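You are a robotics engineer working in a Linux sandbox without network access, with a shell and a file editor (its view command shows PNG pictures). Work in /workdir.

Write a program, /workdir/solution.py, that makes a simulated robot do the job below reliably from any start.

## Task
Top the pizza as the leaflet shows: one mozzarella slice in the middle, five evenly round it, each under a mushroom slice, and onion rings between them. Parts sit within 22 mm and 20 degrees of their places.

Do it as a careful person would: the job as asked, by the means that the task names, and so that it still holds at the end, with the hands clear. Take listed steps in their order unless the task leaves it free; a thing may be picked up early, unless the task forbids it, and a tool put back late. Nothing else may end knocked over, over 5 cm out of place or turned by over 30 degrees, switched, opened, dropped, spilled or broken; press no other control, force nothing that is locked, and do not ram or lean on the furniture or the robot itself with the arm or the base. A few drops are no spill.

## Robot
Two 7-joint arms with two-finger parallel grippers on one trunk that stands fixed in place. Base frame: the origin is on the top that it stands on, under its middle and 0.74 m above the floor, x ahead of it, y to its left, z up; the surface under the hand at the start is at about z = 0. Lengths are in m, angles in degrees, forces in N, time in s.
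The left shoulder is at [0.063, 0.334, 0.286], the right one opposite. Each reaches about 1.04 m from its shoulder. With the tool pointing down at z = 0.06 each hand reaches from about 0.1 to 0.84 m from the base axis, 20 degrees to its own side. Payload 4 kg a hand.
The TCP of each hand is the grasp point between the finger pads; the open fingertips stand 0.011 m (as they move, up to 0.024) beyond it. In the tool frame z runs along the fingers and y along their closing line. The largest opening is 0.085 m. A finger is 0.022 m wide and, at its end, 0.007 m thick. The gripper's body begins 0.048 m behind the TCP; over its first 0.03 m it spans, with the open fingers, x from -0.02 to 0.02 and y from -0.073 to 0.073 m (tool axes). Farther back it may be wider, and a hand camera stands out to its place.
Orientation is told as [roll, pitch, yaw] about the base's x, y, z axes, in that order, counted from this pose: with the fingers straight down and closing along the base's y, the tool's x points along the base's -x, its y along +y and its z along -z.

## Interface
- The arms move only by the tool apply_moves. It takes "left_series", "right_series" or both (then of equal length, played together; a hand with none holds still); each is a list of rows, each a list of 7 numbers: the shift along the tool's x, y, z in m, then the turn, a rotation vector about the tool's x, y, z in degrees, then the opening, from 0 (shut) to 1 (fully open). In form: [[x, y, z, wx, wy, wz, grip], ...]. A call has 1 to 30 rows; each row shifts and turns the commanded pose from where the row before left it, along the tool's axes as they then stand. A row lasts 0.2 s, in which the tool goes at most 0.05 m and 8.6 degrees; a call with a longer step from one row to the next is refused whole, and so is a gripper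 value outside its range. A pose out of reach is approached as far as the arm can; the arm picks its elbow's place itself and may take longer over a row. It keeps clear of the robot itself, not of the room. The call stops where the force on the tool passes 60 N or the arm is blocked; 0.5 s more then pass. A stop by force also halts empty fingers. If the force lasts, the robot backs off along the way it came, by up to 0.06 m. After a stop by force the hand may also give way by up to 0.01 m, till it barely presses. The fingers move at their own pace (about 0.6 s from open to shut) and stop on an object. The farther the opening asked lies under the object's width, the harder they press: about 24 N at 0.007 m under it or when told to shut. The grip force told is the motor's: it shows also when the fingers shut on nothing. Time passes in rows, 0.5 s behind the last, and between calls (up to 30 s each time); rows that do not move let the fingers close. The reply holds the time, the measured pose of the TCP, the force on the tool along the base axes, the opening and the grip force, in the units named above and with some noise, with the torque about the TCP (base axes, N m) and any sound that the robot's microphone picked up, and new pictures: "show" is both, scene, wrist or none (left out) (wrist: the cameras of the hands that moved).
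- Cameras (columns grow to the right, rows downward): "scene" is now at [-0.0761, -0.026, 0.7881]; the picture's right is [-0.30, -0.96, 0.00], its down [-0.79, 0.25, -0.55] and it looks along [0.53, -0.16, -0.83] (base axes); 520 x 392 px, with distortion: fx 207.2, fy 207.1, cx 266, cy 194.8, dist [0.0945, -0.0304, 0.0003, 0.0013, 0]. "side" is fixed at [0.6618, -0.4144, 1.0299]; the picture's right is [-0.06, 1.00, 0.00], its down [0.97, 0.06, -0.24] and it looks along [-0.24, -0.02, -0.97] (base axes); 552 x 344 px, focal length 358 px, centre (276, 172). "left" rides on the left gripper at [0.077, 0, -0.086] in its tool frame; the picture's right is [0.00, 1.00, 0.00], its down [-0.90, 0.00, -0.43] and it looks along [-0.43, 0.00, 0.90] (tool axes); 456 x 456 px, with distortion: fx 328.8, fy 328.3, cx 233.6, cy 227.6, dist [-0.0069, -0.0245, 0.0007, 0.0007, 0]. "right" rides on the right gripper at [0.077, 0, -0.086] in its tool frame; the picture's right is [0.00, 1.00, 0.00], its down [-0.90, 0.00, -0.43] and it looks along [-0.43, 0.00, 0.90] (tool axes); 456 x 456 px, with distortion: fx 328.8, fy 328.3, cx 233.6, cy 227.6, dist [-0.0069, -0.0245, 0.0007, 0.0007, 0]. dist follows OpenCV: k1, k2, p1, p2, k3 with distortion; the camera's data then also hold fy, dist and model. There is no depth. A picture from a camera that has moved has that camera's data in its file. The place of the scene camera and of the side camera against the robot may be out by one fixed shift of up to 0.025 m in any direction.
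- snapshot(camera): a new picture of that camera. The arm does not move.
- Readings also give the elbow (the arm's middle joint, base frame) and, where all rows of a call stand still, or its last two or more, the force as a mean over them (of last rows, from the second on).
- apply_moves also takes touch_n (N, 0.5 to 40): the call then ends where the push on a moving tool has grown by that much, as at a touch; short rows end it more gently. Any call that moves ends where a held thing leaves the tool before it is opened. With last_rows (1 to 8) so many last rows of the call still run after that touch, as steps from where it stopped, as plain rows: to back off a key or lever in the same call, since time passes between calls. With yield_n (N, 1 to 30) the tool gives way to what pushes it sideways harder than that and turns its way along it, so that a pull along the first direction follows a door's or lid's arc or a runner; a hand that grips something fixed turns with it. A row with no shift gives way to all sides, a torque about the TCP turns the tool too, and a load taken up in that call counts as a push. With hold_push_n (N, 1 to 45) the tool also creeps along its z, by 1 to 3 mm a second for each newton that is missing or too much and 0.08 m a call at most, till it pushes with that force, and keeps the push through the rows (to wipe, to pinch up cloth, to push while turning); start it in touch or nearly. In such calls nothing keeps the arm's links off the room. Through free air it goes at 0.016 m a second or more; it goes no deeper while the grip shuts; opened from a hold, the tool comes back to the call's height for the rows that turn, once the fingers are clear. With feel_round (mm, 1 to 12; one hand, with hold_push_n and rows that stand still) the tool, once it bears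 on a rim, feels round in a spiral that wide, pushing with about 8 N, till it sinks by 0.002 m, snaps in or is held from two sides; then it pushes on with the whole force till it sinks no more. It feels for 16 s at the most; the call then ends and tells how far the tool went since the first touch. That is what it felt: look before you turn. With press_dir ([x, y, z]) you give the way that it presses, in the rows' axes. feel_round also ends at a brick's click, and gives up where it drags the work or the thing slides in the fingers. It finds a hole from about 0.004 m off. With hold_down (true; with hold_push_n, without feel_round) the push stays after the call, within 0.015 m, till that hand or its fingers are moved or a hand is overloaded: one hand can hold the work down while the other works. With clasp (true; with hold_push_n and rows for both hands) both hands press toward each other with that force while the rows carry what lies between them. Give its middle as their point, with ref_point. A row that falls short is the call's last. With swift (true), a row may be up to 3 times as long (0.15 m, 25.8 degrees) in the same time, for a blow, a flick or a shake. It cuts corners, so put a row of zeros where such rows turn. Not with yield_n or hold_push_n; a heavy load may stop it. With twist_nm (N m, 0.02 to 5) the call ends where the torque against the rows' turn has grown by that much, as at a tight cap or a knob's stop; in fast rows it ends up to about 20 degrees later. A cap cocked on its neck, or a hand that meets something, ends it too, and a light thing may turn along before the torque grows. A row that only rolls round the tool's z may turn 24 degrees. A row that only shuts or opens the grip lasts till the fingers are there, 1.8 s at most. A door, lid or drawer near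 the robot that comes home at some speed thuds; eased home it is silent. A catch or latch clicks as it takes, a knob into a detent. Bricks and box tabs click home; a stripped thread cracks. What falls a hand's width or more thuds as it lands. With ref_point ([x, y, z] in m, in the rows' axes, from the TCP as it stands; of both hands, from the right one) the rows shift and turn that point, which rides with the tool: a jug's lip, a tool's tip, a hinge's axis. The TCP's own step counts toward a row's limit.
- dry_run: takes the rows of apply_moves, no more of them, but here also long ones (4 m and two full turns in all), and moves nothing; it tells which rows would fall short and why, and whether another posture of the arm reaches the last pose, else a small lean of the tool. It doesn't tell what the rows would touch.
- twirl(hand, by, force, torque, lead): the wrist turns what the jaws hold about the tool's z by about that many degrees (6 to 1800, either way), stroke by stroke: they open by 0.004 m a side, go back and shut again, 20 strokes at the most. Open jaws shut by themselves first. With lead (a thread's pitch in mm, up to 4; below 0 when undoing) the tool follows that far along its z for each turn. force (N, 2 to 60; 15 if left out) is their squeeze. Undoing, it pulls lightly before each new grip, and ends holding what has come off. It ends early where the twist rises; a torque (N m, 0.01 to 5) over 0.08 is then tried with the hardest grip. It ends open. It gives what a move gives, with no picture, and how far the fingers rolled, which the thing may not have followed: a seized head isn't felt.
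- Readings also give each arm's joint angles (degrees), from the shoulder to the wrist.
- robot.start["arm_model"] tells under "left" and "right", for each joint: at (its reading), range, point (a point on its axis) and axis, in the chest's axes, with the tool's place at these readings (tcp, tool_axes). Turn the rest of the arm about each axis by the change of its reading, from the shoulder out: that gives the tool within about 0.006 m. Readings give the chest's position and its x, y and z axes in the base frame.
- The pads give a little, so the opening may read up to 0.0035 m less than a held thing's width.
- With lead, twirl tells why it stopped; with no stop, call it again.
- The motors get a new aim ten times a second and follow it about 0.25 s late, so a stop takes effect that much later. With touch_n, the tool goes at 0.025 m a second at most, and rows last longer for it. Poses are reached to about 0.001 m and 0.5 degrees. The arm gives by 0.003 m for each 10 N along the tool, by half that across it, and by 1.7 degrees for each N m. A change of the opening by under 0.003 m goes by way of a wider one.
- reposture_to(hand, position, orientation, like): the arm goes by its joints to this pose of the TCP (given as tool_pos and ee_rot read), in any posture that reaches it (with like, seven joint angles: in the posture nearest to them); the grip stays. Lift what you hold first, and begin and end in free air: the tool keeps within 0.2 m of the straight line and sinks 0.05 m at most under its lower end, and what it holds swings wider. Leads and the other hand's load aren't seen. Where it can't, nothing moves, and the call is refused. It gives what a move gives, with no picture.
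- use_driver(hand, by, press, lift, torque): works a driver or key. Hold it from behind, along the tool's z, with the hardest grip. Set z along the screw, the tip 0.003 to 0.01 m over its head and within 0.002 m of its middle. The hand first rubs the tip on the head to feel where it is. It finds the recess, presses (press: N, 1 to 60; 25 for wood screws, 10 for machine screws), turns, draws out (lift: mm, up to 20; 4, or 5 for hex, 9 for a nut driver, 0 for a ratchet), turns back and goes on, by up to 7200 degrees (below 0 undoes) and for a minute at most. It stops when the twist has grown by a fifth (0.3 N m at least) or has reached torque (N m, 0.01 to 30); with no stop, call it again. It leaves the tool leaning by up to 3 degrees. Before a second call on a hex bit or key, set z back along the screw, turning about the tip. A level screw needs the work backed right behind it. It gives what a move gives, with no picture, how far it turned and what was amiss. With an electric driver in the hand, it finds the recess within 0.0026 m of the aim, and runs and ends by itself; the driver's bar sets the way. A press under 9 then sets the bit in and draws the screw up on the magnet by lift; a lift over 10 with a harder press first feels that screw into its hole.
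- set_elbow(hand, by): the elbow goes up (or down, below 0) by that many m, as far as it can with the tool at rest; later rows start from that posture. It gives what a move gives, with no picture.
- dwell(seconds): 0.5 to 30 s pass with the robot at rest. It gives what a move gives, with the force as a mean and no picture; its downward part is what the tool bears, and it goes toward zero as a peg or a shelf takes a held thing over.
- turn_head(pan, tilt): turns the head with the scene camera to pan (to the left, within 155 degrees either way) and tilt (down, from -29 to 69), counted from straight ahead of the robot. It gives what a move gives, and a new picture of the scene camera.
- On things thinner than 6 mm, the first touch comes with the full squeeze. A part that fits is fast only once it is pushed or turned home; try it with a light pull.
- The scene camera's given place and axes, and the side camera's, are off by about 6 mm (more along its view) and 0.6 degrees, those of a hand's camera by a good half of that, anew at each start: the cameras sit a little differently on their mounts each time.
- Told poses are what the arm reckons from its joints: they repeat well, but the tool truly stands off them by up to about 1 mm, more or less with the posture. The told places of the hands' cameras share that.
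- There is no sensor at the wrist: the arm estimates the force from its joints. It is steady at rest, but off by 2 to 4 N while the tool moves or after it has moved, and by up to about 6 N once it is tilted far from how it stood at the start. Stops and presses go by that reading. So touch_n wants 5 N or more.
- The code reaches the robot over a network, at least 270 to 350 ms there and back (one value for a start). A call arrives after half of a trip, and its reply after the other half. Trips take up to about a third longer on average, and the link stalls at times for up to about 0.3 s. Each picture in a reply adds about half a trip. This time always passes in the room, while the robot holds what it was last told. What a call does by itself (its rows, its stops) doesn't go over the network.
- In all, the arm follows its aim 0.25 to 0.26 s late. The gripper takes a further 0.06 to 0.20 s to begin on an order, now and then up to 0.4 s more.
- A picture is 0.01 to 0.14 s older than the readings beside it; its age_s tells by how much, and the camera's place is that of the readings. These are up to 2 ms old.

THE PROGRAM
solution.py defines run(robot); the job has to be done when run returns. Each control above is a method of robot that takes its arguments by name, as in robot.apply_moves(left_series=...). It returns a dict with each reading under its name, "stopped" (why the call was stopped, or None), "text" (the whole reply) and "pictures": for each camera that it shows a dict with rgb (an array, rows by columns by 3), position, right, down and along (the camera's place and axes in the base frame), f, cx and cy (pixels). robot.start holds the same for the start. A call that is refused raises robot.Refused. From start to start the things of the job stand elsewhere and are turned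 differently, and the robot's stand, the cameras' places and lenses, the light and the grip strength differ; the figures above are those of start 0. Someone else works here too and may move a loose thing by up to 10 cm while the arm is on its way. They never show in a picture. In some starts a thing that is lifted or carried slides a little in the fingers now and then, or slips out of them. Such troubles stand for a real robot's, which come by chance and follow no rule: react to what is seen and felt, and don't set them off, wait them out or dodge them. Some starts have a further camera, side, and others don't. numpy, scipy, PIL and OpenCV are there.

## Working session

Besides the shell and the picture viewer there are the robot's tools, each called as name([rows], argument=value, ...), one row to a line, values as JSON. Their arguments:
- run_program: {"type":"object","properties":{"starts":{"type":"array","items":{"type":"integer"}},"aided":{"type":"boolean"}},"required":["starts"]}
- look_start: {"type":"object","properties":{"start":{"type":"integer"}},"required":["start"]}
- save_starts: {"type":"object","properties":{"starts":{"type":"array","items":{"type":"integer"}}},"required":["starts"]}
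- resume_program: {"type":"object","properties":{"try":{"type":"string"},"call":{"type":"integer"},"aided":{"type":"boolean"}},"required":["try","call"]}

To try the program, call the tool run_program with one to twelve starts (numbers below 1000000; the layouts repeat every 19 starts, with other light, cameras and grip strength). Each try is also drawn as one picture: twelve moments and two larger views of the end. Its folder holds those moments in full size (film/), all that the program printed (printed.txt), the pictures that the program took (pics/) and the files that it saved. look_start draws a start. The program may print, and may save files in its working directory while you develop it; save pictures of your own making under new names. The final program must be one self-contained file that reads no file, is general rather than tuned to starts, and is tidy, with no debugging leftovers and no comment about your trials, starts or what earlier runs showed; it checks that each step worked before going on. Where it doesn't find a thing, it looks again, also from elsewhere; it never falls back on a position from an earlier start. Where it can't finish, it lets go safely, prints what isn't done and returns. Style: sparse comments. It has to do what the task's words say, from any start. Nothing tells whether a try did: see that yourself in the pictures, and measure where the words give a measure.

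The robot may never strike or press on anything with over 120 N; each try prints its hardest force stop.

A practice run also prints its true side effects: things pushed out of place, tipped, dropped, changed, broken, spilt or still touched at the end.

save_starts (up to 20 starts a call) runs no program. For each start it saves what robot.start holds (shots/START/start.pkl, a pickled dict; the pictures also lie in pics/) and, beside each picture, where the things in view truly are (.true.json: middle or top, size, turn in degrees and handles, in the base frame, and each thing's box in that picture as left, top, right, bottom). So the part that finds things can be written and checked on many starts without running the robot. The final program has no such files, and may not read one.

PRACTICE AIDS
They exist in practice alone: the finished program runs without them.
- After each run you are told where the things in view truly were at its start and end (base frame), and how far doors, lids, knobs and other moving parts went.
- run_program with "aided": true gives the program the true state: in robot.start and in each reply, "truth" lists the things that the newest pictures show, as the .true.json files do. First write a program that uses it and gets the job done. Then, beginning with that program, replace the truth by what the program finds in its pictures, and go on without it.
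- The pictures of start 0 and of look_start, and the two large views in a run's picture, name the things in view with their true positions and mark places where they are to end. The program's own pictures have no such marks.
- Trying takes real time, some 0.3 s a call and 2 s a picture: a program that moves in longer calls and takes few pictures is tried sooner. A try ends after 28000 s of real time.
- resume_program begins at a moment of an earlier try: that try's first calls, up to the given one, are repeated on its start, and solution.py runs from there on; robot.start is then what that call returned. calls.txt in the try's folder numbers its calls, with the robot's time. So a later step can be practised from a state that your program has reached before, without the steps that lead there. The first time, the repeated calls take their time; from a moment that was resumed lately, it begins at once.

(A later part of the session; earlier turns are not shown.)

```bash
cd /workdir && cat src/c_hand.py src/dev.py
```

```text
# ---------------------------------------------------------------- arms

FULL_OPENING = 0.085
PAD_HALF, PAD_THICK = 0.011, 0.007
HAND_BALLS = np.array([(0.077, 0, -0.095, 0.040), (0.060, 0, -0.170, 0.050), (0, 0, -0.150, 0.048),
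                       (0, 0.050, -0.068, 0.026), (0, -0.050, -0.068, 0.026),
                       (0, 0.034, 0, 0.016), (0, -0.034, 0, 0.016), (0, 0, -0.230, 0.048)])


def tip_length(opening):
    """How far the fingertips stand beyond the TCP; they swing forward as they close."""
    return np.sqrt(0.05715 ** 2 - (opening / 2 - 0.005) ** 2) - 0.0325


def fingertips(position, axes, opening):
    corners = [(x, side * (opening / 2 + y), tip_length(opening))
               for side in (-1, 1) for y in (0, PAD_THICK) for x in (-PAD_HALF, 0, PAD_HALF)]
    return position + np.array(corners) @ axes.T


def lean_and_yaw(axes):
    """Splits a tool orientation into its lean (a level rotation vector) and its yaw."""
    across = np.cross(-UP, axes[:, 2])
    lean = across / max(np.linalg.norm(across), 1e-9) * np.degrees(np.arccos(np.clip(-axes[2, 2], -1, 1)))
    return lean, bearing(-(turn(-lean) @ axes)[:, 0])


@dataclass(eq=False)
class Pose:
    position: np.ndarray
    axes: np.ndarray
    twist: float      # the wrist's winding: 0 with the camera on the side away from the shoulder

    def raised(self, by):
        return Pose(self.position + UP * by, self.axes, self.twist)


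class Hand:
    def __init__(self, robot, side):
        self.robot, self.side = robot, side
        model = robot.start["arm_model"][side]
        points = np.array(model["point"])
        self.shoulder = points[1] + robot.start["chest position"]
        self.upper = np.linalg.norm(points[3] - points[1])
        self.fore = np.linalg.norm(points[5] - points[3])
        self.length = np.linalg.norm(model["tcp"] - points[5])
        self.winding = -np.sign(np.array(model["axis"][6]) @ np.array(model["tool_axes"])[:, 2])
        self.mount = np.zeros(6)
        self.calibrated = False
        self.rest = None
        self.read(robot.start)
        self.aim = self.pose
        self.opening = FULL_OPENING

    def read(self, reply):
        self.reply = reply
        position = np.array(reply[self.side + "_tool_pos"], float)
        axes = Rotation.from_euler("xyz", reply[self.side + "_ee_rot"], degrees=True).as_matrix() @ TOOL_DOWN
        self.pose = self.wound(position, axes, self.winding * reply[self.side + "_joint angles"][6])
        self.width = reply[self.side + "_width"]
        self.squeeze = reply[self.side + "_gripper_force"]
        self.elbow = np.array(reply[self.side + "_elbow"], float)

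    def wound(self, position, axes, near=0.0):
        twist = lean_and_yaw(axes)[1] - bearing(position - self.shoulder) - 180
        return Pose(position, axes, near + wrap(twist - near))

    def upright(self, position, twist):
        yaw = bearing(position - self.shoulder) + 180 + twist
        return Pose(position, turn(UP * yaw) @ TOOL_DOWN, twist)

    def in_reach(self, pose, pivot):
        """Leans a pose about the pivot by the least that keeps the elbow off its stops; None if no lean does."""
        wrist = pose.position - self.length * pose.axes[:, 2]
        if 0.254 <= np.linalg.norm(wrist - self.shoulder) <= 0.712:
            return pose, 0.0
        axis, arm = unit(bearing(pivot - self.shoulder) + 90), wrist - pivot
        leans = np.arange(-40, 40.1, 0.25)
        spans = np.linalg.norm(pivot + Rotation.from_rotvec(np.outer(leans, axis), degrees=True).apply(arm)
                               - self.shoulder, axis=1)
        if np.linalg.norm(wrist - self.shoulder) < 0.5:
            good = leans[(spans >= 0.254) & (leans > 0)]
        else:
            good = leans[spans <= 0.712]
        if not len(good):
            return None, 90.0
        lean = good[np.abs(good).argmin()]
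        rotation = turn(axis * lean)
        return self.wound(pivot + rotation @ (pose.position - pivot), rotation @ pose.axes, pose.twist), abs(lean)

    def balls(self, pose, swivels=(0.0,)):
        """The hand and arm as spheres (x, y, z, radius), the elbow up or swung by the given angles."""
        out = [np.c_[pose.position + HAND_BALLS[:, :3] @ pose.axes.T, HAND_BALLS[:, 3]]]
        wrist = pose.position - self.length * pose.axes[:, 2]
        span = np.linalg.norm(wrist - self.shoulder)
        line = (wrist - self.shoulder) / span
        along = (self.upper ** 2 - self.fore ** 2 + span ** 2) / (2 * span)
        high = (UP - line * line[2]) / np.sqrt(1 - line[2] ** 2)
        for cos, sin, _ in unit(np.array(swivels)):
            elbow = self.shoulder + line * along + np.sqrt(max(self.upper ** 2 - along ** 2, 0)) * (
                high * cos + np.cross(line, high) * sin)
            out.append(np.c_[np.linspace(wrist, elbow, 5), np.full(5, 0.05)])
            out.append(np.c_[np.linspace(elbow, self.shoulder, 6)[1:-1], np.full(4, 0.05)])
        return np.vstack(out)

    def path(self, start, *stops, pace=0.04):
        """Poses a row apart along straight legs, gentle at each leg's ends; the wrist never winds past its stop."""
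        poses = []
        for end in stops:
            leans = lean_and_yaw(start.axes)[0], lean_and_yaw(end.axes)[0]

            def at(s):
                pose = self.upright(start.position + s * (end.position - start.position),
                                    start.twist + s * (end.twist - start.twist))
                pose.axes = turn(leans[0] + s * (leans[1] - leans[0])) @ pose.axes
                return self.in_reach(pose, pose.position)[0] or pose

            marks = np.linspace(0, 1, 13)
            trial = [start] + [at(s) for s in marks[1:-1]] + [end]
            rows = np.cumsum([0] + [1e-6 + max(np.linalg.norm(b.position - a.position) / pace,
                                               np.linalg.norm(turn_vector(a.axes.T @ b.axes)) / 7.2)
                                    for a, b in zip(trial, trial[1:])])
            steps = np.r_[0.5, np.ones(int(rows[-1])), 0.5]
            poses += [at(s) for s in np.interp(np.cumsum(steps)[:-1] / steps.sum() * rows[-1], rows, marks)] + [end]
            start = end
        return poses

    def rows(self, start, poses):
        out = []
        for end in poses:
            shift, spin = end.position - start.position, turn_vector(start.axes.T @ end.axes)
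            count = 1 + int(max(np.linalg.norm(shift) / 0.049, np.linalg.norm(spin) / 8.5))
            for i in range(count):
                axes = start.axes @ turn(spin * i / count)
                out.append([*map(float, np.r_[axes.T @ shift, spin] / count), self.opening / FULL_OPENING])
            start = end
        return out

    def can_follow(self, poses):
        picked = poses[::-1][::1 + len(poses) // 30][::-1]
        rows = [[*map(float, np.r_[a.axes.T @ (b.position - a.position), turn_vector(a.axes.T @ b.axes)]),
                 self.opening / FULL_OPENING] for a, b in zip([self.aim] + picked, picked)]
        try:
            text = self.robot.dry_run(**{self.side + "_series": rows})["text"]
        except self.robot.Refused:
            return True
        if "fall short" in text:
            print("dry run:", text)  # DEV
        return "fall short" not in text

    def go(self, *stops, pace=0.04, opening=None, look=False, **options):
        """Moves through the stops and tells whether it arrived."""
        if opening is not None and abs(opening - self.opening) > 0.004:
            self.opening = opening
        rows = self.rows(self.aim, self.path(self.aim, *stops, pace=pace))
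        rows += [[0.0] * 6 + [self.opening / FULL_OPENING]] * look
        while rows:
            batch, rows = rows[:30], rows[30:]
            extra = {"show": "wrist"} if look and not rows else {}
            self.read(self.robot.apply_moves(**{self.side + "_series": batch}, **extra, **options))
            if self.reply["stopped"]:
                print("stopped:", self.reply["stopped"], "|", self.reply["text"][-200:].replace("\n", " "))  # DEV
                self.aim = self.pose
                return False
        end = stops[-1]
        miss = np.linalg.norm(self.pose.position - end.position), np.linalg.norm(turn_vector(self.pose.axes.T @ end.axes))
        LOG(self.side, "at", (end.position * 1000).round(), "tw %.0f" % end.twist, "miss", ((self.pose.position - end.position) * 1000).round(1), "%.1f" % miss[1], "q", self.reply[self.side + "_joint angles"], "el", self.elbow.round(2), "t", self.reply["clock"])  # DEV
        self.aim = end if miss[0] < 0.0025 and miss[1] < 1.2 else self.pose
        return miss[0] < 0.005 and miss[1] < 3

    def set_fingers(self, opening):
        self.opening = opening
        self.read(self.robot.apply_moves(**{self.side + "_series": [[0.0] * 6 + [opening / FULL_OPENING]]}))
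        if abs(self.width - opening) > 0.0015 and (self.squeeze < 2 or self.width < opening):
            self.read(self.robot.dwell(seconds=0.7))

    def holds(self, kind):
        return self.squeeze > 1.5 and self.opening + 0.0008 < self.width < 2 * kind.radius + 0.004

    def view(self):
        picture = self.reply["pictures"].pop(self.side, None) or self.robot.snapshot(camera=self.side)["pictures"][self.side]
        KEEP(self, picture)  # DEV
        return View(picture, self.pose.axes, self.mount)

    def lift_elbow(self):
        if self.balls(self.pose)[len(HAND_BALLS) + 4, 2] - self.elbow[2] > 0.03:
            self.read(self.robot.set_elbow(hand=self.side, by=0.3))

    def calibrate(self, views, sightings):
        """Finds the camera's true mount from level parts seen in several views: [{view number: top}]."""
        rays = [(k, i, (top - views[i].position) @ views[i].axes, top[2])
                for k, seen in enumerate(sightings) for i, top in seen.items()]

        def misfit(q):
            poses = [view.pose(np.r_[q[:3] / 1000, q[3:6]]) for view in views]
            out = [q[:3] / 4, q[3:6] / 0.4]
            for k, i, ray, z in rays:
                position, way = poses[i][0], poses[i][1] @ ray
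                hit = position + way * (z - position[2]) / way[2]
                out.append((hit[:2] * 1000 - q[6 + 2 * k:8 + 2 * k]) / 0.4)
            return np.concatenate(out)

        start = np.r_[np.zeros(6), np.ravel([np.mean(list(seen.values()), 0)[:2] * 1000 for seen in sightings])]
        result = least_squares(misfit, start, loss="soft_l1", f_scale=2.0)
        LOG("calibration", result.x[:6].round(2), len(rays), "rms %.2f" % (0.4 * np.sqrt(np.mean(result.fun[6:] ** 2))))  # DEV
        if np.median(np.abs(result.fun[6:])) < 2 and np.abs(result.x[:3]).max() < 16:
            self.mount = np.r_[result.x[:3] / 1000, result.x[3:6]]
            self.calibrated = True




_LOG = open("log.txt", "w")
_KEPT = []


def LOG(*a):
    print(*a, file=_LOG, flush=True)


def KEEP(hand, picture):
    _KEPT.append(dict(picture, tool=(hand.pose.position, hand.pose.axes), mount=hand.mount.copy(), side=hand.side, width=hand.width))
    LOG("PIC", len(_KEPT) - 1)


def FINISH(job):
    import pickle
    pickle.dump(_KEPT, open("kept.pkl", "wb"))


_print = print


def print(*a, **k):
    _print(*a, **k)
    if "file" not in k:
        _print(*a, file=_LOG, flush=True)
```

```bash
cd /workdir && cat src/d_job.py; ls; ls runs
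```

```text
# ---------------------------------------------------------------- the job

SURE = 0.68           # least score of a part that counts as seen
LOOK_FROM = 0.23      # TCP's distance from what it surveys


class Stuck(Exception):
    pass


@dataclass(eq=False)
class Slot:
    step: int
    kind: Kind
    radius: float
    angle: float      # from the far side of the pizza, as the leaflet's reader sees it
    yaw: float
    support: float


SLOTS = ([Slot(0, CHEESE, 0, 0, -90, SAUCE_Z)]
         + [Slot(1, CHEESE, STACK_R, 72 * i, -90, SAUCE_Z) for i in range(5)]
         + [Slot(2, MUSHROOM, STACK_R, 72 * i, 72 * i - 90, SAUCE_Z + CHEESE.thick) for i in range(5)]
         + [Slot(3, ONION, RING_R, 72 * i + 36, 0, SAUCE_Z) for i in range(5)])


@dataclass(eq=False)
class Plan:
    cost: float
    hand: Hand
    part: Part
    slot: Slot
    pick: Pose
    place: Pose


def level(part, z):
    return Part(part.kind, at_height(part.top, z), turn(UP * part.yaw), part.score)


def lowest(part):
    return part.top[2] - part.kind.thick * part.axes[2, 2] - part.kind.radius * np.sin(np.radians(part.tilt))


def in_tool(part, pose):
    return part.moved(pose.axes.T, -pose.axes.T @ pose.position)


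class Job:
    def __init__(self, robot):
        self.robot = robot
        self.hands = [Hand(robot, "left"), Hand(robot, "right")]
        self.hand = None
        self.parts = []
        self.held = None
        self.pizza = self.leaflet = None
        self.phase = 0.0
        self.scene_error = np.zeros(3)
        self.boards = {}

    # ------------------------------------------------------------ the room

    def other(self, hand):
        return self.hands[hand is self.hands[0]]

    def room(self, hand, pose, other=None):
        """The arm's least distance from the leaflet, the wall behind it, the head's mast and the other arm."""
        balls = hand.balls(pose, (0, -18, 18))
        centres, radii = balls[:, :3], balls[:, 3]
        local = (centres - self.leaflet.foot) @ turn(UP * self.leaflet.facing)
        sin, cos = np.sin(np.radians(LEAFLET_SLOPE)), np.cos(np.radians(LEAFLET_SLOPE))
        outside = np.c_[local[:, 2] * cos - local[:, 0] * sin, np.abs(local[:, 1]) - LEAFLET_W / 2]
        leaflet = np.maximum(np.linalg.norm(np.maximum(outside, 0), axis=1), local[:, 2] - LEAFLET_H * sin)
        wall = 0.22 - local[:, 0]
        mast = np.hypot(centres[:, 0] + 0.07 * centres[:, 2], centres[:, 1]) - 0.035
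        gap = (np.minimum(np.minimum(leaflet, wall), mast) - radii).min()
        if other is not None:
            gap = min(gap, (np.linalg.norm(centres[:, None] - other[:, :3], axis=2) - radii[:, None] - other[:, 3]).min())
        return float(gap)

    def resting_balls(self, hand):
        idle = self.other(hand)
        return idle.balls(idle.rest)

    def room_along(self, hand, poses):
        other = self.resting_balls(hand)
        return min(self.room(hand, pose, other) for pose in poses[::-2])

    def choose_rest(self, hand):
        """A place to wait, far from the work and reached without touching anything."""
        work = np.array([self.pizza, *self.boards.values()])
        choices = []
        for azimuth in range(-110, 111, 10):
            for radius, z in ((0.32, 0.32), (0.24, 0.40)):
                pose = hand.upright(at_height(hand.shoulder + radius * unit(azimuth), z), 0.0)
                away = np.linalg.norm(pose.position[:2] - work[:, :2], axis=1).min()
                choices.append((min(away, 0.42) + z / 10 - abs(azimuth) / 4000, pose))
        choices = [pose for _, pose in sorted(choices, key=lambda c: -c[0])]
        for margin in (0.035, 0.015):
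            for pose in choices:
                if min(self.room(hand, hand.upright(pose.position, t)) for t in range(-180, 180, 45)) < margin:
                    continue
                way = hand.path(hand.aim, hand.upright(pose.position, hand.aim.twist), pace=0.08)
                if min(self.room(hand, p) for p in way) > min(margin, self.room(hand, hand.aim) - 0.005):
                    return pose
        raise Stuck("no room for the %s arm" % hand.side)

    def park(self, hand):
        above = hand.aim.raised(max(0.0, 0.2 - hand.aim.position[2]))
        above = hand.in_reach(above, above.position)[0] or above
        hand.go(above, hand.upright(hand.rest.position, hand.aim.twist), hand.rest, pace=0.048)
        hand.lift_elbow()

    def use(self, hand):
        if self.hand is not None and self.hand is not hand:
            self.park(self.hand)
        self.hand = hand

    def route(self, hand, start, goal, over=0.09):
        """Stops that lead an empty hand to the goal, the lowest way that is clear."""
        best = None
        for z, first in ((over, False), (0.18, False), (0.18, True), (0.26, True)):
            ends = [pose.raised(max(0.0, z - pose.position[2])) for pose in (start, goal)]
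            ends = [hand.in_reach(pose, pose.position)[0] or pose for pose in ends]
            stops = [ends[0]] * int(start.position[2] < z)
            if first:
                middle = (ends[0].position + ends[1].position) / 2 - 0.08 * unit(self.leaflet.facing)
                middle = hand.upright(at_height(middle, z), goal.twist)
                stops.append(hand.in_reach(middle, middle.position)[0] or middle)
            stops += [ends[1]] * int(goal.position[2] < z) + [goal]
            gap = self.room_along(hand, hand.path(start, *stops, pace=0.06))
            if best is None or gap > best[0] + 0.003:
                best = gap, stops
            if gap > min(0.02, self.room_along(hand, [start]) - 0.003, self.room_along(hand, [goal]) - 0.003):
                break
        return best

    def travel(self, hand, goal, **options):
        self.use(hand)
        gap, stops = self.route(hand, hand.aim, goal)
        return gap > 0 and hand.go(*stops, pace=0.048, **options)

    # ------------------------------------------------------------ looking

    def scene_views(self):
        yield View(self.robot.start["pictures"]["scene"])
        for pan in (0, -40, 40, -80, 80):
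            yield View(self.robot.turn_head(pan=pan, tilt=58)["pictures"]["scene"])

    def find_workplace(self):
        for view in self.scene_views():
            pizza, share = find_pizza(view, [0.3, 0], 0.7, 0.004)
            if share > 0.45:
                leaflet, likeness = find_leaflet(view, pizza)
                if likeness > 0.05:
                    self.pizza, self.leaflet, self.phase = pizza, leaflet, leaflet.facing
                    self.find_boards(view)
                    return
        raise Stuck("the pizza and its leaflet were not found")

    def find_boards(self, view):
        """Rough places of the slices of cheese and of the green board."""
        step = 0.003
        points = grid(self.pizza - self.scene_error, 0.018, 0.55, step)
        rise = (points - self.leaflet.foot + self.scene_error) @ unit(self.leaflet.facing) < 0.15
        score = correlate(slopes(view, view.light, points, 0.08), CHEESE.edges, step) * rise
        spots = np.array([points[cell] for cell in peaks(score, max(0.15, 0.7 * score.max()), 0.04 / step, 8)])
        if len(spots):
            near = np.linalg.norm(spots[:, None] - spots, axis=2) < 0.21
            self.boards[CHEESE] = spots[near[near.sum(1).argmax()]].mean(0) + self.scene_error
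        red, inside = view.sample(view.red, points)
        green = cv2.morphologyEx(((red < -0.04) & inside).astype(np.uint8), cv2.MORPH_OPEN, np.ones((3, 3)))
        count, labels, stats, _ = cv2.connectedComponentsWithStats(green)
        if count > 1:
            spot = points[labels == 1 + stats[1:, cv2.CC_STAT_AREA].argmax()].mean(0) + self.scene_error
            self.boards[MUSHROOM] = self.boards[ONION] = spot

    def lookouts(self, spot, distance=LOOK_FROM, avoid=None):
        """Poses whose camera has the spot in the middle of its free view, the handiest first."""
        found = []
        for hand in self.hands:
            now = hand.aim.twist if hand is self.hand else 0.0
            for twist in {float(np.clip(now, -130, 130)), -120.0, -80.0, -40.0, 0.0, 40.0, 80.0, 120.0}:
                if avoid is not None and abs(twist - avoid) < 55:
                    continue
                pose, lean = hand.in_reach(hand.upright(spot + UP * distance, twist), spot)
                if pose is None:
                    continue
                gap = self.room(hand, pose, self.resting_balls(hand))
                if gap > 0.005:
                    found.append((lean / 6 + abs(twist - now) / 150 + 2.5 * (hand is not self.hand)
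                                  + max(0, 0.035 - gap) * 100, hand, pose))
        return [choice[1:] for choice in sorted(found, key=lambda choice: choice[0])]

    def look_at(self, spot, distance=LOOK_FROM, aside=False):
        avoid = self.hand.aim.twist if aside and self.hand else None
        for hand, pose in self.lookouts(spot, distance, avoid)[:4]:
            if self.travel(hand, pose, look=True, opening=max(hand.opening, 0.07)):
                return hand.view()
        return None

    def on_pizza(self, part):
        return apart(part.top, self.pizza) < PAN_R

    def usual_height(self, part):
        if not self.on_pizza(part):
            return BOARD_Z + part.kind.thick
        stacked = part.kind is not CHEESE and any(
            other.kind is CHEESE and apart(other.top, part.top) < 0.022 for other in self.parts)
        return SAUCE_Z + CHEESE.thick * stacked + part.kind.thick

    def note(self, view, centre, half, kinds=KINDS):
        """Brings the list of parts up to date with a view."""
        for kind in kinds:
            seen = []
            for part in find_parts(view, kind, centre, 0.023, half):
                part.top = view.position + (part.top - view.position) * (
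                    (self.usual_height(part) - view.position[2]) / (part.top[2] - view.position[2]))
                part = fit(part, [view])
                known = any(other.kind is kind and apart(other.top, part.top) < 0.008 for other in self.parts)
                if part.score > SURE - 0.13 * known and not self.on_leaflet(part):
                    seen.append(part)
            for part in self.parts:
                if part.kind is kind and all(apart(part.top, new.top) > 0.02 for new in seen):
                    u, v, inside = view.project(part.top + kind.radius * unit(np.arange(0.0, 360, 90)))
                    in_view = inside.all() and v.max() < 275 and np.abs(part.top - centre)[:2].max() < half
                    covered = kind is CHEESE and any(
                        other.kind is not CHEESE and apart(other.top, part.top) < 0.03 for other in self.parts)
                    if covered or not in_view:
                        seen.append(part)
            self.parts = [part for part in self.parts if part.kind is not kind] + seen
            LOG("  ", kind.name, [(*(p.top * 1000).round().astype(int).tolist(), round(p.yaw), round(p.score, 2)) for p in seen if np.abs(p.top - centre)[:2].max() < half])  # DEV

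    def on_leaflet(self, part):
        local = (part.top - self.leaflet.foot) @ turn(UP * self.leaflet.facing)
        return local[0] > 0.02 and abs(local[1]) < LEAFLET_W / 2

    def survey(self, spot, aside=False):
        spot = at_height(spot, 0.02)
        view = self.look_at(spot, LOOK_FROM + 0.02, aside)
        if view is None:
            return
        self.note(view, spot, 0.17)
        near = [part for part in self.parts if apart(part.top, spot) < 0.16]
        if near and not self.hand.calibrated:
            self.calibrate(view, near)

    def calibrate(self, first, parts):
        hand, views = self.hand, [first]
        spot = min((part.top for part in parts), key=lambda top: sum(apart(top, p.top) for p in parts))
        start = hand.aim.twist
        way = -1 if start > 0 else 1
        for by, distance in ((60, 0.11), (130, 0.15)):
            poses = [pose for owner, pose in self.lookouts(spot, distance) if owner is hand]
            if poses and self.travel(hand, min(poses, key=lambda p: abs(p.twist - start - way * by)), look=True):
                views.append(hand.view())
        sightings = [{} for _ in parts]
        for i, view in enumerate(views):
            for kind in {part.kind for part in parts}:
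                for new in find_parts(view, kind, spot, BOARD_Z + kind.thick, 0.16, 0.85):
                    for seen, part in zip(sightings, parts):
                        if part.kind is kind and not self.on_pizza(part) and apart(part.top, new.top) < 0.02:
                            seen[i] = new.top
        sightings = [seen for seen in sightings if len(seen) > 1]
        if len(sightings) >= 2:
            hand.calibrate(views, sightings)
        for view in views:
            view.position, view.axes = view.pose(hand.mount)
        self.note(first, at_height(spot, 0.02), 0.2)

    def check_pizza(self, aside=False):
        """Looks at the pizza from above and follows it if it has been moved."""
        spots = [self.pizza]
        for attempt in range(7):
            spot = spots[-1]
            view = self.look_at(spot, LOOK_FROM + 0.03 * min(attempt, 3), aside or attempt > 3)
            if view is not None:
                centre, share = find_pizza(view, spot, 0.16)
                LOG("pizza", (centre * 1000).round(1), "share %.2f" % share)  # DEV
                if share > 0.5 and apart(centre, spot) < 0.03:
                    self.follow_pizza(centre)
                    self.note(view, centre, PAN_R)
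                    return
                if share > 0.2:
                    spots.append(centre)
                    continue
            scene = View(self.robot.snapshot(camera="scene")["pictures"]["scene"])
            centre, share = find_pizza(scene, self.pizza, 0.35, 0.004)
            if share > 0.3:
                spots.append(centre + self.scene_error)
        raise Stuck("the pizza was lost from sight")

    def follow_pizza(self, centre):
        if apart(centre, self.pizza) > 0.008:
            for part in filter(self.on_pizza, self.parts):
                part.top = part.top + centre - self.pizza
        self.pizza = centre

    def pizza_unmoved(self, view):
        offset, clear = sauce_edge(view, self.pizza, 0.02)
        near = clear & (np.abs(offset) < 0.008)
        LOG("   sauce edge", int(near.sum()), "of", int(clear.sum()))  # DEV
        return near.sum() >= max(14, 0.7 * clear.sum())

    # ------------------------------------------------------------ planning

    def target(self, slot):
        top = self.pizza + slot.radius * unit(self.phase + slot.angle)
        return Part(slot.kind, at_height(top, slot.support + slot.kind.thick), turn(UP * (self.phase + slot.yaw)))

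    def filling(self, slot):
        goal = self.target(slot)
        for part in self.parts:
            if (part.kind is slot.kind and apart(part.top, goal.top) < 0.011 and abs(part.top[2] - goal.top[2]) < 0.005
                    and (slot.kind is not MUSHROOM or abs(wrap(part.yaw - goal.yaw)) < 10)):
                return part
        return None

    def open_slots(self):
        empty = [slot for slot in SLOTS if self.filling(slot) is None]
        return [slot for slot in empty if slot.step == empty[0].step]

    def loose(self, kind):
        placed = [self.filling(slot) for slot in SLOTS]
        return [part for part in self.parts if part.kind is kind and part not in placed]

    def finger_room(self, pose, part):
        """Free distance beside fingers that touch the part."""
        tips = fingertips(pose.position, pose.axes, 2 * part.kind.radius)
        gap = 0.03
        for other in self.parts:
            if other is not part and other.top[2] > tips[:, 2].min():
                gap = min(gap, np.linalg.norm((tips - other.top)[:, :2], axis=1).min() - other.kind.radius)
        out = np.linalg.norm((tips - self.pizza)[:, :2], axis=1)
        if tips[:, 2].min() < CRUST_Z:
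            gap = min(gap, max(np.min(np.maximum(SAUCE_R + 0.008 - out, out - PAN_R)), 0.001))
        return float(gap)

    def grasp(self, hand, part, angle, near=0.0):
        """The pose that grips the part across the given angle of its own, and the lean that this takes."""
        kind = part.kind
        axes = part.axes @ turn(UP * angle) @ TOOL_DOWN
        tip = part.top - part.axes[:, 2] * (kind.thick - kind.tip_gap)
        pose, lean = hand.in_reach(hand.wound(tip - axes[:, 2] * tip_length(2 * kind.radius), axes, near), tip)
        if pose is None:
            return None, lean
        depth = ((fingertips(pose.position, pose.axes, 2 * kind.radius) - tip) @ part.axes[:, 2]).min()
        return pose.raised(max(0.0, -depth - 0.0005)), lean

    def setdown(self, hand, held, goal, near=0.0):
        """The pose that leaves a held part (given in the tool's axes) just over its goal."""
        axes = goal.axes @ held.axes.T
        pose, lean = hand.in_reach(hand.wound(goal.top - axes @ held.top, axes, near), goal.top)
        if pose is None:
            return None, lean
        support = goal.top[2] - goal.kind.thick
        low = min(lowest(held.moved(pose.axes, pose.position)),
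                  fingertips(pose.position, pose.axes, 2 * goal.kind.radius + 0.006)[:, 2].min() - 0.001)
        return pose.raised(support + 0.0007 - low), lean

    def strain(self, hand, pose, part):
        """What speaks against working on the part in this pose."""
        gap, beside = self.room(hand, pose, self.resting_balls(hand)), self.finger_room(pose, part)
        if gap < 0.004:
            return np.inf
        return (max(0, 0.035 - gap) * 150 + max(0, 0.012 - beside) * 300 + max(0, 0.004 - beside) * 3000
                + (abs(pose.twist) / 150) ** 2 + (max(0, abs(pose.twist) - 145) / 12) ** 2)

    def plans(self, parts, slots):
        found = []
        for hand in self.hands:
            for part in parts:
                angles = (-90, 90) if part.kind is MUSHROOM else range(0, 360, 15)
                picks = []
                for angle in angles:
                    pick, lean = self.grasp(hand, part, angle)
                    askew = 90 if pick is None else abs(np.degrees(np.arcsin(pick.axes[:, 1] @ part.axes[:, 2])))
                    if lean < 22 and askew < 7:
                        picks.append((self.strain(hand, pick, part) + lean / 3 + askew ** 2 / 2, pick))
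                picks = [choice for choice in picks if choice[0] < np.inf]
                known, self.parts = self.parts, [other for other in self.parts if other is not part]
                for slot in slots:
                    goal = self.target(slot)
                    if part.kind is ONION:
                        pairs = [(cost, pick, angle) for cost, pick in sorted(picks, key=lambda c: c[0])[:4]
                                 for angle in (-90, 90, -75, 105, 75, -105)]
                    else:
                        pairs = [(cost, pick, None) for cost, pick in picks]
                    for cost, pick, angle in pairs:
                        held = in_tool(part, pick)
                        if angle is not None:
                            goal.axes = turn(UP * (self.phase + slot.angle + angle + bearing(held.axes[0] * [-1, -1, 0]) * -1))
                        place, lean = self.setdown(hand, held, goal)
                        if lean < 30:
                            total = (cost + self.strain(hand, place, goal) + lean / 5 + (lean / 12) ** 2
                                     + abs(place.twist - pick.twist) / 100 + 1.5 * (hand is not self.hand))
                            if total < np.inf:
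                                found.append(Plan(total, hand, part, slot, pick, place))
                self.parts = known
        return sorted(found, key=lambda plan: plan.cost)

    def choose(self, parts, slots):
        """The best plan that the arm can follow; pairs that leave nothing awkward for later go first."""
        plans = self.plans(parts, slots)
        table = np.full((len(parts), len(slots)), 100.0)
        for plan in plans[::-1]:
            table[parts.index(plan.part), slots.index(plan.slot)] = min(plan.cost, 99)
        pairs = set(zip(*linear_sum_assignment(table)))
        plans.sort(key=lambda p: p.cost + 3 * ((parts.index(p.part), slots.index(p.slot)) not in pairs))
        refused = []
        for plan in plans:
            hand = plan.hand
            if len(refused) > 14:
                break
            if any(old.hand is hand and old.part is plan.part and abs(old.pick.twist - plan.pick.twist) < 25
                   and old.slot is plan.slot for old in refused):
                continue
            carry = hand.path(plan.pick, *self.carry_stops(hand, plan.pick, plan.place, in_tool(plan.part, plan.pick)), plan.place)
            gap, stops = self.route(hand, hand.aim, plan.pick)
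            if min(gap, self.room_along(hand, carry)) > 0.003:
                self.use(hand)
                if hand.can_follow(hand.path(hand.aim, *stops) + carry):
                    return plan
            refused.append(plan)
        return None

    def carry_stops(self, hand, start, end, held):
        """Carries low, just over the things that lie about."""
        clear = max([BOARD_Z + CHEESE.thick] + [part.top[2] for part in self.parts]) + 0.013
        stops = [pose.raised(max(0.012, clear - lowest(held.moved(pose.axes, pose.position)))) for pose in (start, end)]
        return [hand.in_reach(pose, pose.position)[0] or pose for pose in stops]

    # ------------------------------------------------------------ handling

    def sight(self, view, part, reach):
        """The part as the view shows it near where it was, or None."""
        again = fit(part, [view])
        if again.score < 0.8:
            near = [p for p in find_parts(view, part.kind, part.top, part.top[2], reach) if apart(p.top, part.top) < reach]
            again = max([again] + near, key=lambda p: p.score)
        return again if again.score > 0.6 else None

    def pick(self, plan):
        hand, part, pose = plan.hand, plan.part, plan.pick
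        kind = part.kind
        angle = bearing(-(part.axes.T @ pose.axes)[:, 0])
        opening = float(np.clip(2 * kind.radius + self.finger_room(pose, part), 2 * kind.radius + 0.007, kind.wide))
        for attempt in range(4):
            hover = pose.raised(kind.thick + 0.009)
            if not (hand.go(hover, pace=0.02, look=True) if attempt else self.travel(hand, hover, look=True, opening=opening)):
                return False
            view = hand.view()
            seen = self.sight(view, part, 0.02)
            self.parts.remove(part)
            if seen is None:
                print("the %s is no longer where it was" % kind.name)
                self.survey(part.top)
                return False
            free = fit(seen, [view], 0.01, 10)  # DEV
            LOG("   hover", ((seen.top - part.top) * 1000).round(1), "%.1f" % wrap(seen.yaw - part.yaw), "score %.2f" % seen.score, "free dz %.1f tilt %.1f" % (1000 * (free.top[2] - seen.top[2]), free.tilt))  # DEV
            if kind is not MUSHROOM:
                angle -= wrap(seen.yaw - part.yaw)
            shift, part = apart(seen.top, part.top), seen
            self.parts.append(part)
            pose = self.grasp(hand, part, angle, pose.twist)[0]
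            if pose is None:
                return False
            if shift < 0.004:
                break
        if not hand.go(pose.raised(kind.thick + 0.004), pose, pace=0.008):
            return False
        hand.set_fingers(kind.grip)
        LOG("   grip", hand.width, hand.squeeze)  # DEV
        if not hand.holds(kind):
            hand.set_fingers(opening)
            return False
        self.parts.remove(part)
        self.held = in_tool(part, hand.pose)
        self.held.top[1] = 0.0
        return True

    def place(self, plan):
        hand, slot, kind = plan.hand, plan.slot, plan.slot.kind
        pose = plan.place
        stops = self.carry_stops(hand, hand.aim, pose, self.held)
        for attempt in range(5):
            arrived = hand.go(*stops, pace=0.03, look=True)
            LOG("   carried", hand.width, hand.squeeze)  # DEV
            if not hand.holds(kind):
                return False
            view = hand.view()
            expected = self.held.moved(hand.pose.axes, hand.pose.position)
            seen = self.sight(view, expected, 0.025)
            if seen is not None:
                free = fit(seen, [view], 0.01, 15)  # DEV
                LOG("   in hand", (hand.pose.axes.T @ (seen.top - expected.top) * 1000).round(1), "%.1f" % wrap(seen.yaw - expected.yaw), "score %.2f" % seen.score, "free dz %.1f tilt %.1f sc %.2f" % (1000 * (free.top[2] - seen.top[2]), free.tilt, free.score))  # DEV
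                if kind is ONION:
                    seen.axes = expected.axes
                self.held = in_tool(seen, hand.pose)
            else:
                LOG("   in hand: NOT SEEN")  # DEV
            moved = False
            if arrived and not self.pizza_unmoved(view):
                moved = self.refind_pizza(hand)
            goal = self.target(slot)
            if kind is ONION:
                goal.axes = turn(UP * self.held.moved(pose.axes, pose.position).yaw)
            pose = self.setdown(hand, self.held, goal, pose.twist)[0]
            if pose is None:
                raise Stuck("the pizza is out of reach")
            stops = self.carry_stops(hand, pose, pose, self.held)[1:]
            if arrived and not moved and apart(pose.position, hand.aim.position) < 0.012:
                break
        hand.go(pose.raised(0.012), pose, pace=0.008)
        LOG("   set", hand.width, hand.squeeze)  # DEV
        landed = hand.holds(kind)
        hand.set_fingers(2 * kind.radius + 0.008)
        if landed:
            self.parts.append(goal)
        return landed

    def refind_pizza(self, hand):
        """Looks for the pizza from higher up with the part in the hand; tells whether it had moved."""
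        before = self.pizza
        above = hand.aim.raised(0.08)
        hand.go(hand.in_reach(above, above.position)[0] or above, pace=0.03, look=True)
        centre, share = find_pizza(hand.view(), self.pizza, 0.16)
        LOG("refind", (centre * 1000).round(1), "share %.2f" % share)  # DEV
        if share > 0.2:
            self.follow_pizza(centre)
        return apart(before, self.pizza) > 0.008

    def step_clear(self):
        hand = self.hand
        if hand is not None and hand.aim.position[2] < 0.07:
            above = hand.aim.raised(0.03)
            hand.go(above, pace=0.02)

    def search(self, kind):
        """Looks for parts of a kind: on their board, then all round the pizza."""
        spots = [self.boards[kind]] * 2 if kind in self.boards else []
        spots += [self.pizza + radius * unit(self.phase + a) for radius in (0.22, 0.4) for a in (90, -90, 135, -135, 180, 60, -60)]
        for i, spot in enumerate(spots):
            self.survey(spot, aside=i == 1)
            if self.loose(kind):
                return True
        return False

    def work(self):
        self.find_workplace()
        for hand in self.hands:
            hand.rest = self.choose_rest(hand)
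        for hand in self.hands:
            self.park(hand)
        if CHEESE in self.boards:
            self.survey(self.boards[CHEESE])
        rough = self.pizza
        self.check_pizza()
        if apart(rough, self.pizza) < 0.04:
            self.scene_error = at_height(self.pizza - rough, 0)
            self.leaflet.foot = self.leaflet.foot + self.scene_error
            self.boards = {kind: spot + self.scene_error for kind, spot in self.boards.items()}
        failures = 0
        for _ in range(60):
            slots = self.open_slots()
            if not slots:
                return
            kind = slots[0].kind
            if not self.loose(kind) and not self.search(kind):
                raise Stuck("no further %s was found" % kind.name)
            parts = self.loose(kind)
            plan = self.choose([part for part in parts if self.on_pizza(part)] or parts, slots)
            if plan is None:
                raise Stuck("no %s can be reached" % kind.name)
            LOG("PLAN", plan.hand.side, kind.name, (plan.part.top * 1000).round(), "slot", plan.slot.step, plan.slot.angle, "twist %.0f %.0f" % (plan.pick.twist, plan.place.twist), "lean %.1f %.1f" % (np.linalg.norm(lean_and_yaw(plan.pick.axes)[0]), np.linalg.norm(lean_and_yaw(plan.place.axes)[0])), "cost %.1f" % plan.cost)  # DEV
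            if not plan.hand.calibrated and not self.on_pizza(plan.part) and not getattr(plan.hand, "tried", False):
                plan.hand.tried = True
                self.survey(np.mean([part.top for part in parts], 0))
                continue
            if not self.pick(plan):
                failures += 1
                if failures > 8:
                    raise Stuck("the parts could not be gripped")
                continue
            if not self.place(plan):
                print("the %s slipped out of the fingers" % kind.name)
                spot = self.held.moved(plan.hand.pose.axes, plan.hand.pose.position).top
                plan.hand.set_fingers(kind.wide)
                self.survey(spot)
            self.held = None
            self.check_pizza()
            plan.hand.lift_elbow()


def run(robot):
    job = Job(robot)
    try:
        job.work()
        print("The pizza is topped.")
    except Stuck as reason:
        print("Not finished:", reason)
    finally:  # DEV
        FINISH(job)  # DEV
    if job.hand is not None:
        job.park(job.hand)
__pycache__
build.sh
dev
pics
runs
shots
solution.py
src
start0
002_start6
003_start6
004_start6
005_start6
006_start0
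007_start0
007_start5
008_start11
008_start3
008_start5
009_start6
```

run_program(starts=[6])

```text
start 6: the program ran to its end; ended at 355 s after 126 calls; force stops 0; side effects: none; picture: runs/010_start6/film.png
truly, at the start (base frame, m): pizza base middle [0.354, 0.031, 0.008], turned -93.0 degrees; mozzarella slice middle [0.258, 0.354, 0.017], turned 108.0 degrees; mozzarella slice middle [0.256, 0.266, 0.017], turned 175.0 degrees; mozzarella slice middle [0.348, 0.352, 0.017], turned -118.0 degrees; mozzarella slice middle [0.346, 0.264, 0.017], turned -51.0 degrees; mozzarella slice middle [0.438, 0.349, 0.017], turned 16.0 degrees; mozzarella slice middle [0.435, 0.261, 0.017], turned 83.0 degrees; mushroom slice middle [0.265, -0.19, 0.017], turned 109.0 degrees; mushroom slice middle [0.263, -0.258, 0.017], turned 176.0 degrees; mushroom slice middle [0.261, -0.326, 0.017], turned -117.0 degrees; mushroom slice middle [0.336, -0.193, 0.017], turned -50.0 degrees; mushroom slice middle [0.335, -0.261, 0.017], turned 17.0 degrees; onion ring middle [0.409, -0.194, 0.017], turned 109.0 degrees; onion ring middle [0.407, -0.262, 0.017], turned 176.0 degrees; onion ring middle [0.405, -0.33, 0.017], turned -117.0 degrees; onion ring middle [0.481, -0.196, 0.017], turned -50.0 degrees
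truly, at the end (base frame, m): pizza base middle [0.354, 0.031, 0.008], turned -93.0 degrees; mozzarella slice middle [0.297, 0.077, 0.015], turned -92.0 degrees; mozzarella slice middle [0.376, 0.1, 0.015], turned -93.0 degrees; mozzarella slice middle [0.429, 0.028, 0.015], turned -80.0 degrees; mozzarella slice middle [0.355, 0.031, 0.015], turned -85.0 degrees; mozzarella slice middle [0.376, -0.042, 0.015], turned -98.0 degrees; mozzarella slice middle [0.294, -0.015, 0.015], turned -97.0 degrees; mushroom slice middle [0.292, -0.012, 0.024], turned 125.0 degrees; mushroom slice middle [0.263, -0.258, 0.017], turned 176.0 degrees; mushroom slice middle [0.261, -0.326, 0.017], turned -117.0 degrees; mushroom slice middle [0.336, -0.193, 0.017], turned -50.0 degrees; mushroom slice middle [0.335, -0.261, 0.017], turned 17.0 degrees; onion ring middle [0.409, -0.194, 0.017], turned 109.0 degrees; onion ring middle [0.407, -0.262, 0.017], turned 176.0 degrees; onion ring middle [0.405, -0.33, 0.017], turned -117.0 degrees; onion ring middle [0.481, -0.196, 0.017], turned -50.0 degrees
s the last pose)
dry run: right hand would fall short: row 4, 5, 6, 7, 8, 9, 10, 11, 12, 13, 14, 15, 16, 17, 18, 19, 20, 21, 22, 23, 24, 25, 26, 27, 28 (row 4: the arm would meet the robot's body; short by 0.005 m and 2.0 degrees; another posture of the arm reaches the last pose)
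dry run: right hand would fall short: row 6, 7, 8, 9, 10, 11, 12, 13, 14, 15, 16, 17, 18, 19, 20, 21, 22, 23, 24, 25, 26, 27, 28, 29, 30 (row 6: the arm would meet the robot's body; short by 0.007 m and 5.0 degrees; another posture of the arm reaches the last pose)
dry run: right hand would fall short: row 5, 6, 7, 8, 9, 10, 11, 12, 13, 14, 15, 16, 17, 18, 19, 20, 21, 22, 23, 24, 25, 26, 27, 28 (row 5: the arm would meet the robot's body; short by 0.033 m and 21.0 degrees; another posture of the arm reaches the last pose)
dry run: right hand would fall short: row 5, 6, 7, 8, 9, 10, 11, 12, 13, 14, 15, 16, 17, 18, 19, 20 (row 5: the arm would meet the robot's body; short by 0.023 m and 22.0 degrees; another posture of the arm reaches the last pose)
dry run: right hand would fall short: row 4, 5, 6, 7, 8, 9, 10, 11, 12, 13, 14, 15, 16, 17, 18, 19, 20, 21, 22, 23, 24, 25, 26, 27 (row 4: the arm would meet the robot's body; short by 0.032 m and 15.0 degrees; another posture of the arm reaches the last pose)
dry run: right hand would fall short: row 5, 6, 7, 8, 9, 10, 11, 12, 13, 14, 15, 16, 17, 18, 19, 20, 21, 22, 23 (row 5: the arm would meet the robot's body; short by 0.02 m and 20.0 degrees; another posture of the arm reaches the last pose)
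dry run: right hand would fall short: row 4, 5, 6, 7, 8, 9, 10, 11, 12, 13, 14, 15, 16, 17, 18, 19, 20, 21, 22 (row 4: the arm would meet the robot's body; short by 0.036 m and 33.0 degrees; another posture of the arm reaches the last pose)
dry run: right hand would fall short: row 4, 5, 6, 7, 8, 9, 10, 11, 12, 13, 14, 15, 16, 17, 18, 19, 20, 21, 22, 23 (row 4: the arm would meet the robot's body; short by 0.009 m and 6.0 degrees; another posture of the arm reaches the last pose)
dry run: right hand would fall short: row 5, 6, 7, 8, 9, 10, 11, 12, 13, 14, 15, 16, 17, 18, 19, 20, 21, 22, 23 (row 5: the arm would meet the robot's body; short by 0.036 m and 35.0 degrees; another posture of the arm reaches the last pose)
dry run: right hand would fall short: row 6, 7, 8 (row 6: the arm would meet the robot's body; short by 0.015 m and 18.0 degrees; another posture of the arm reaches the last pose)
Not finished: no further mozzarella slice was found
```

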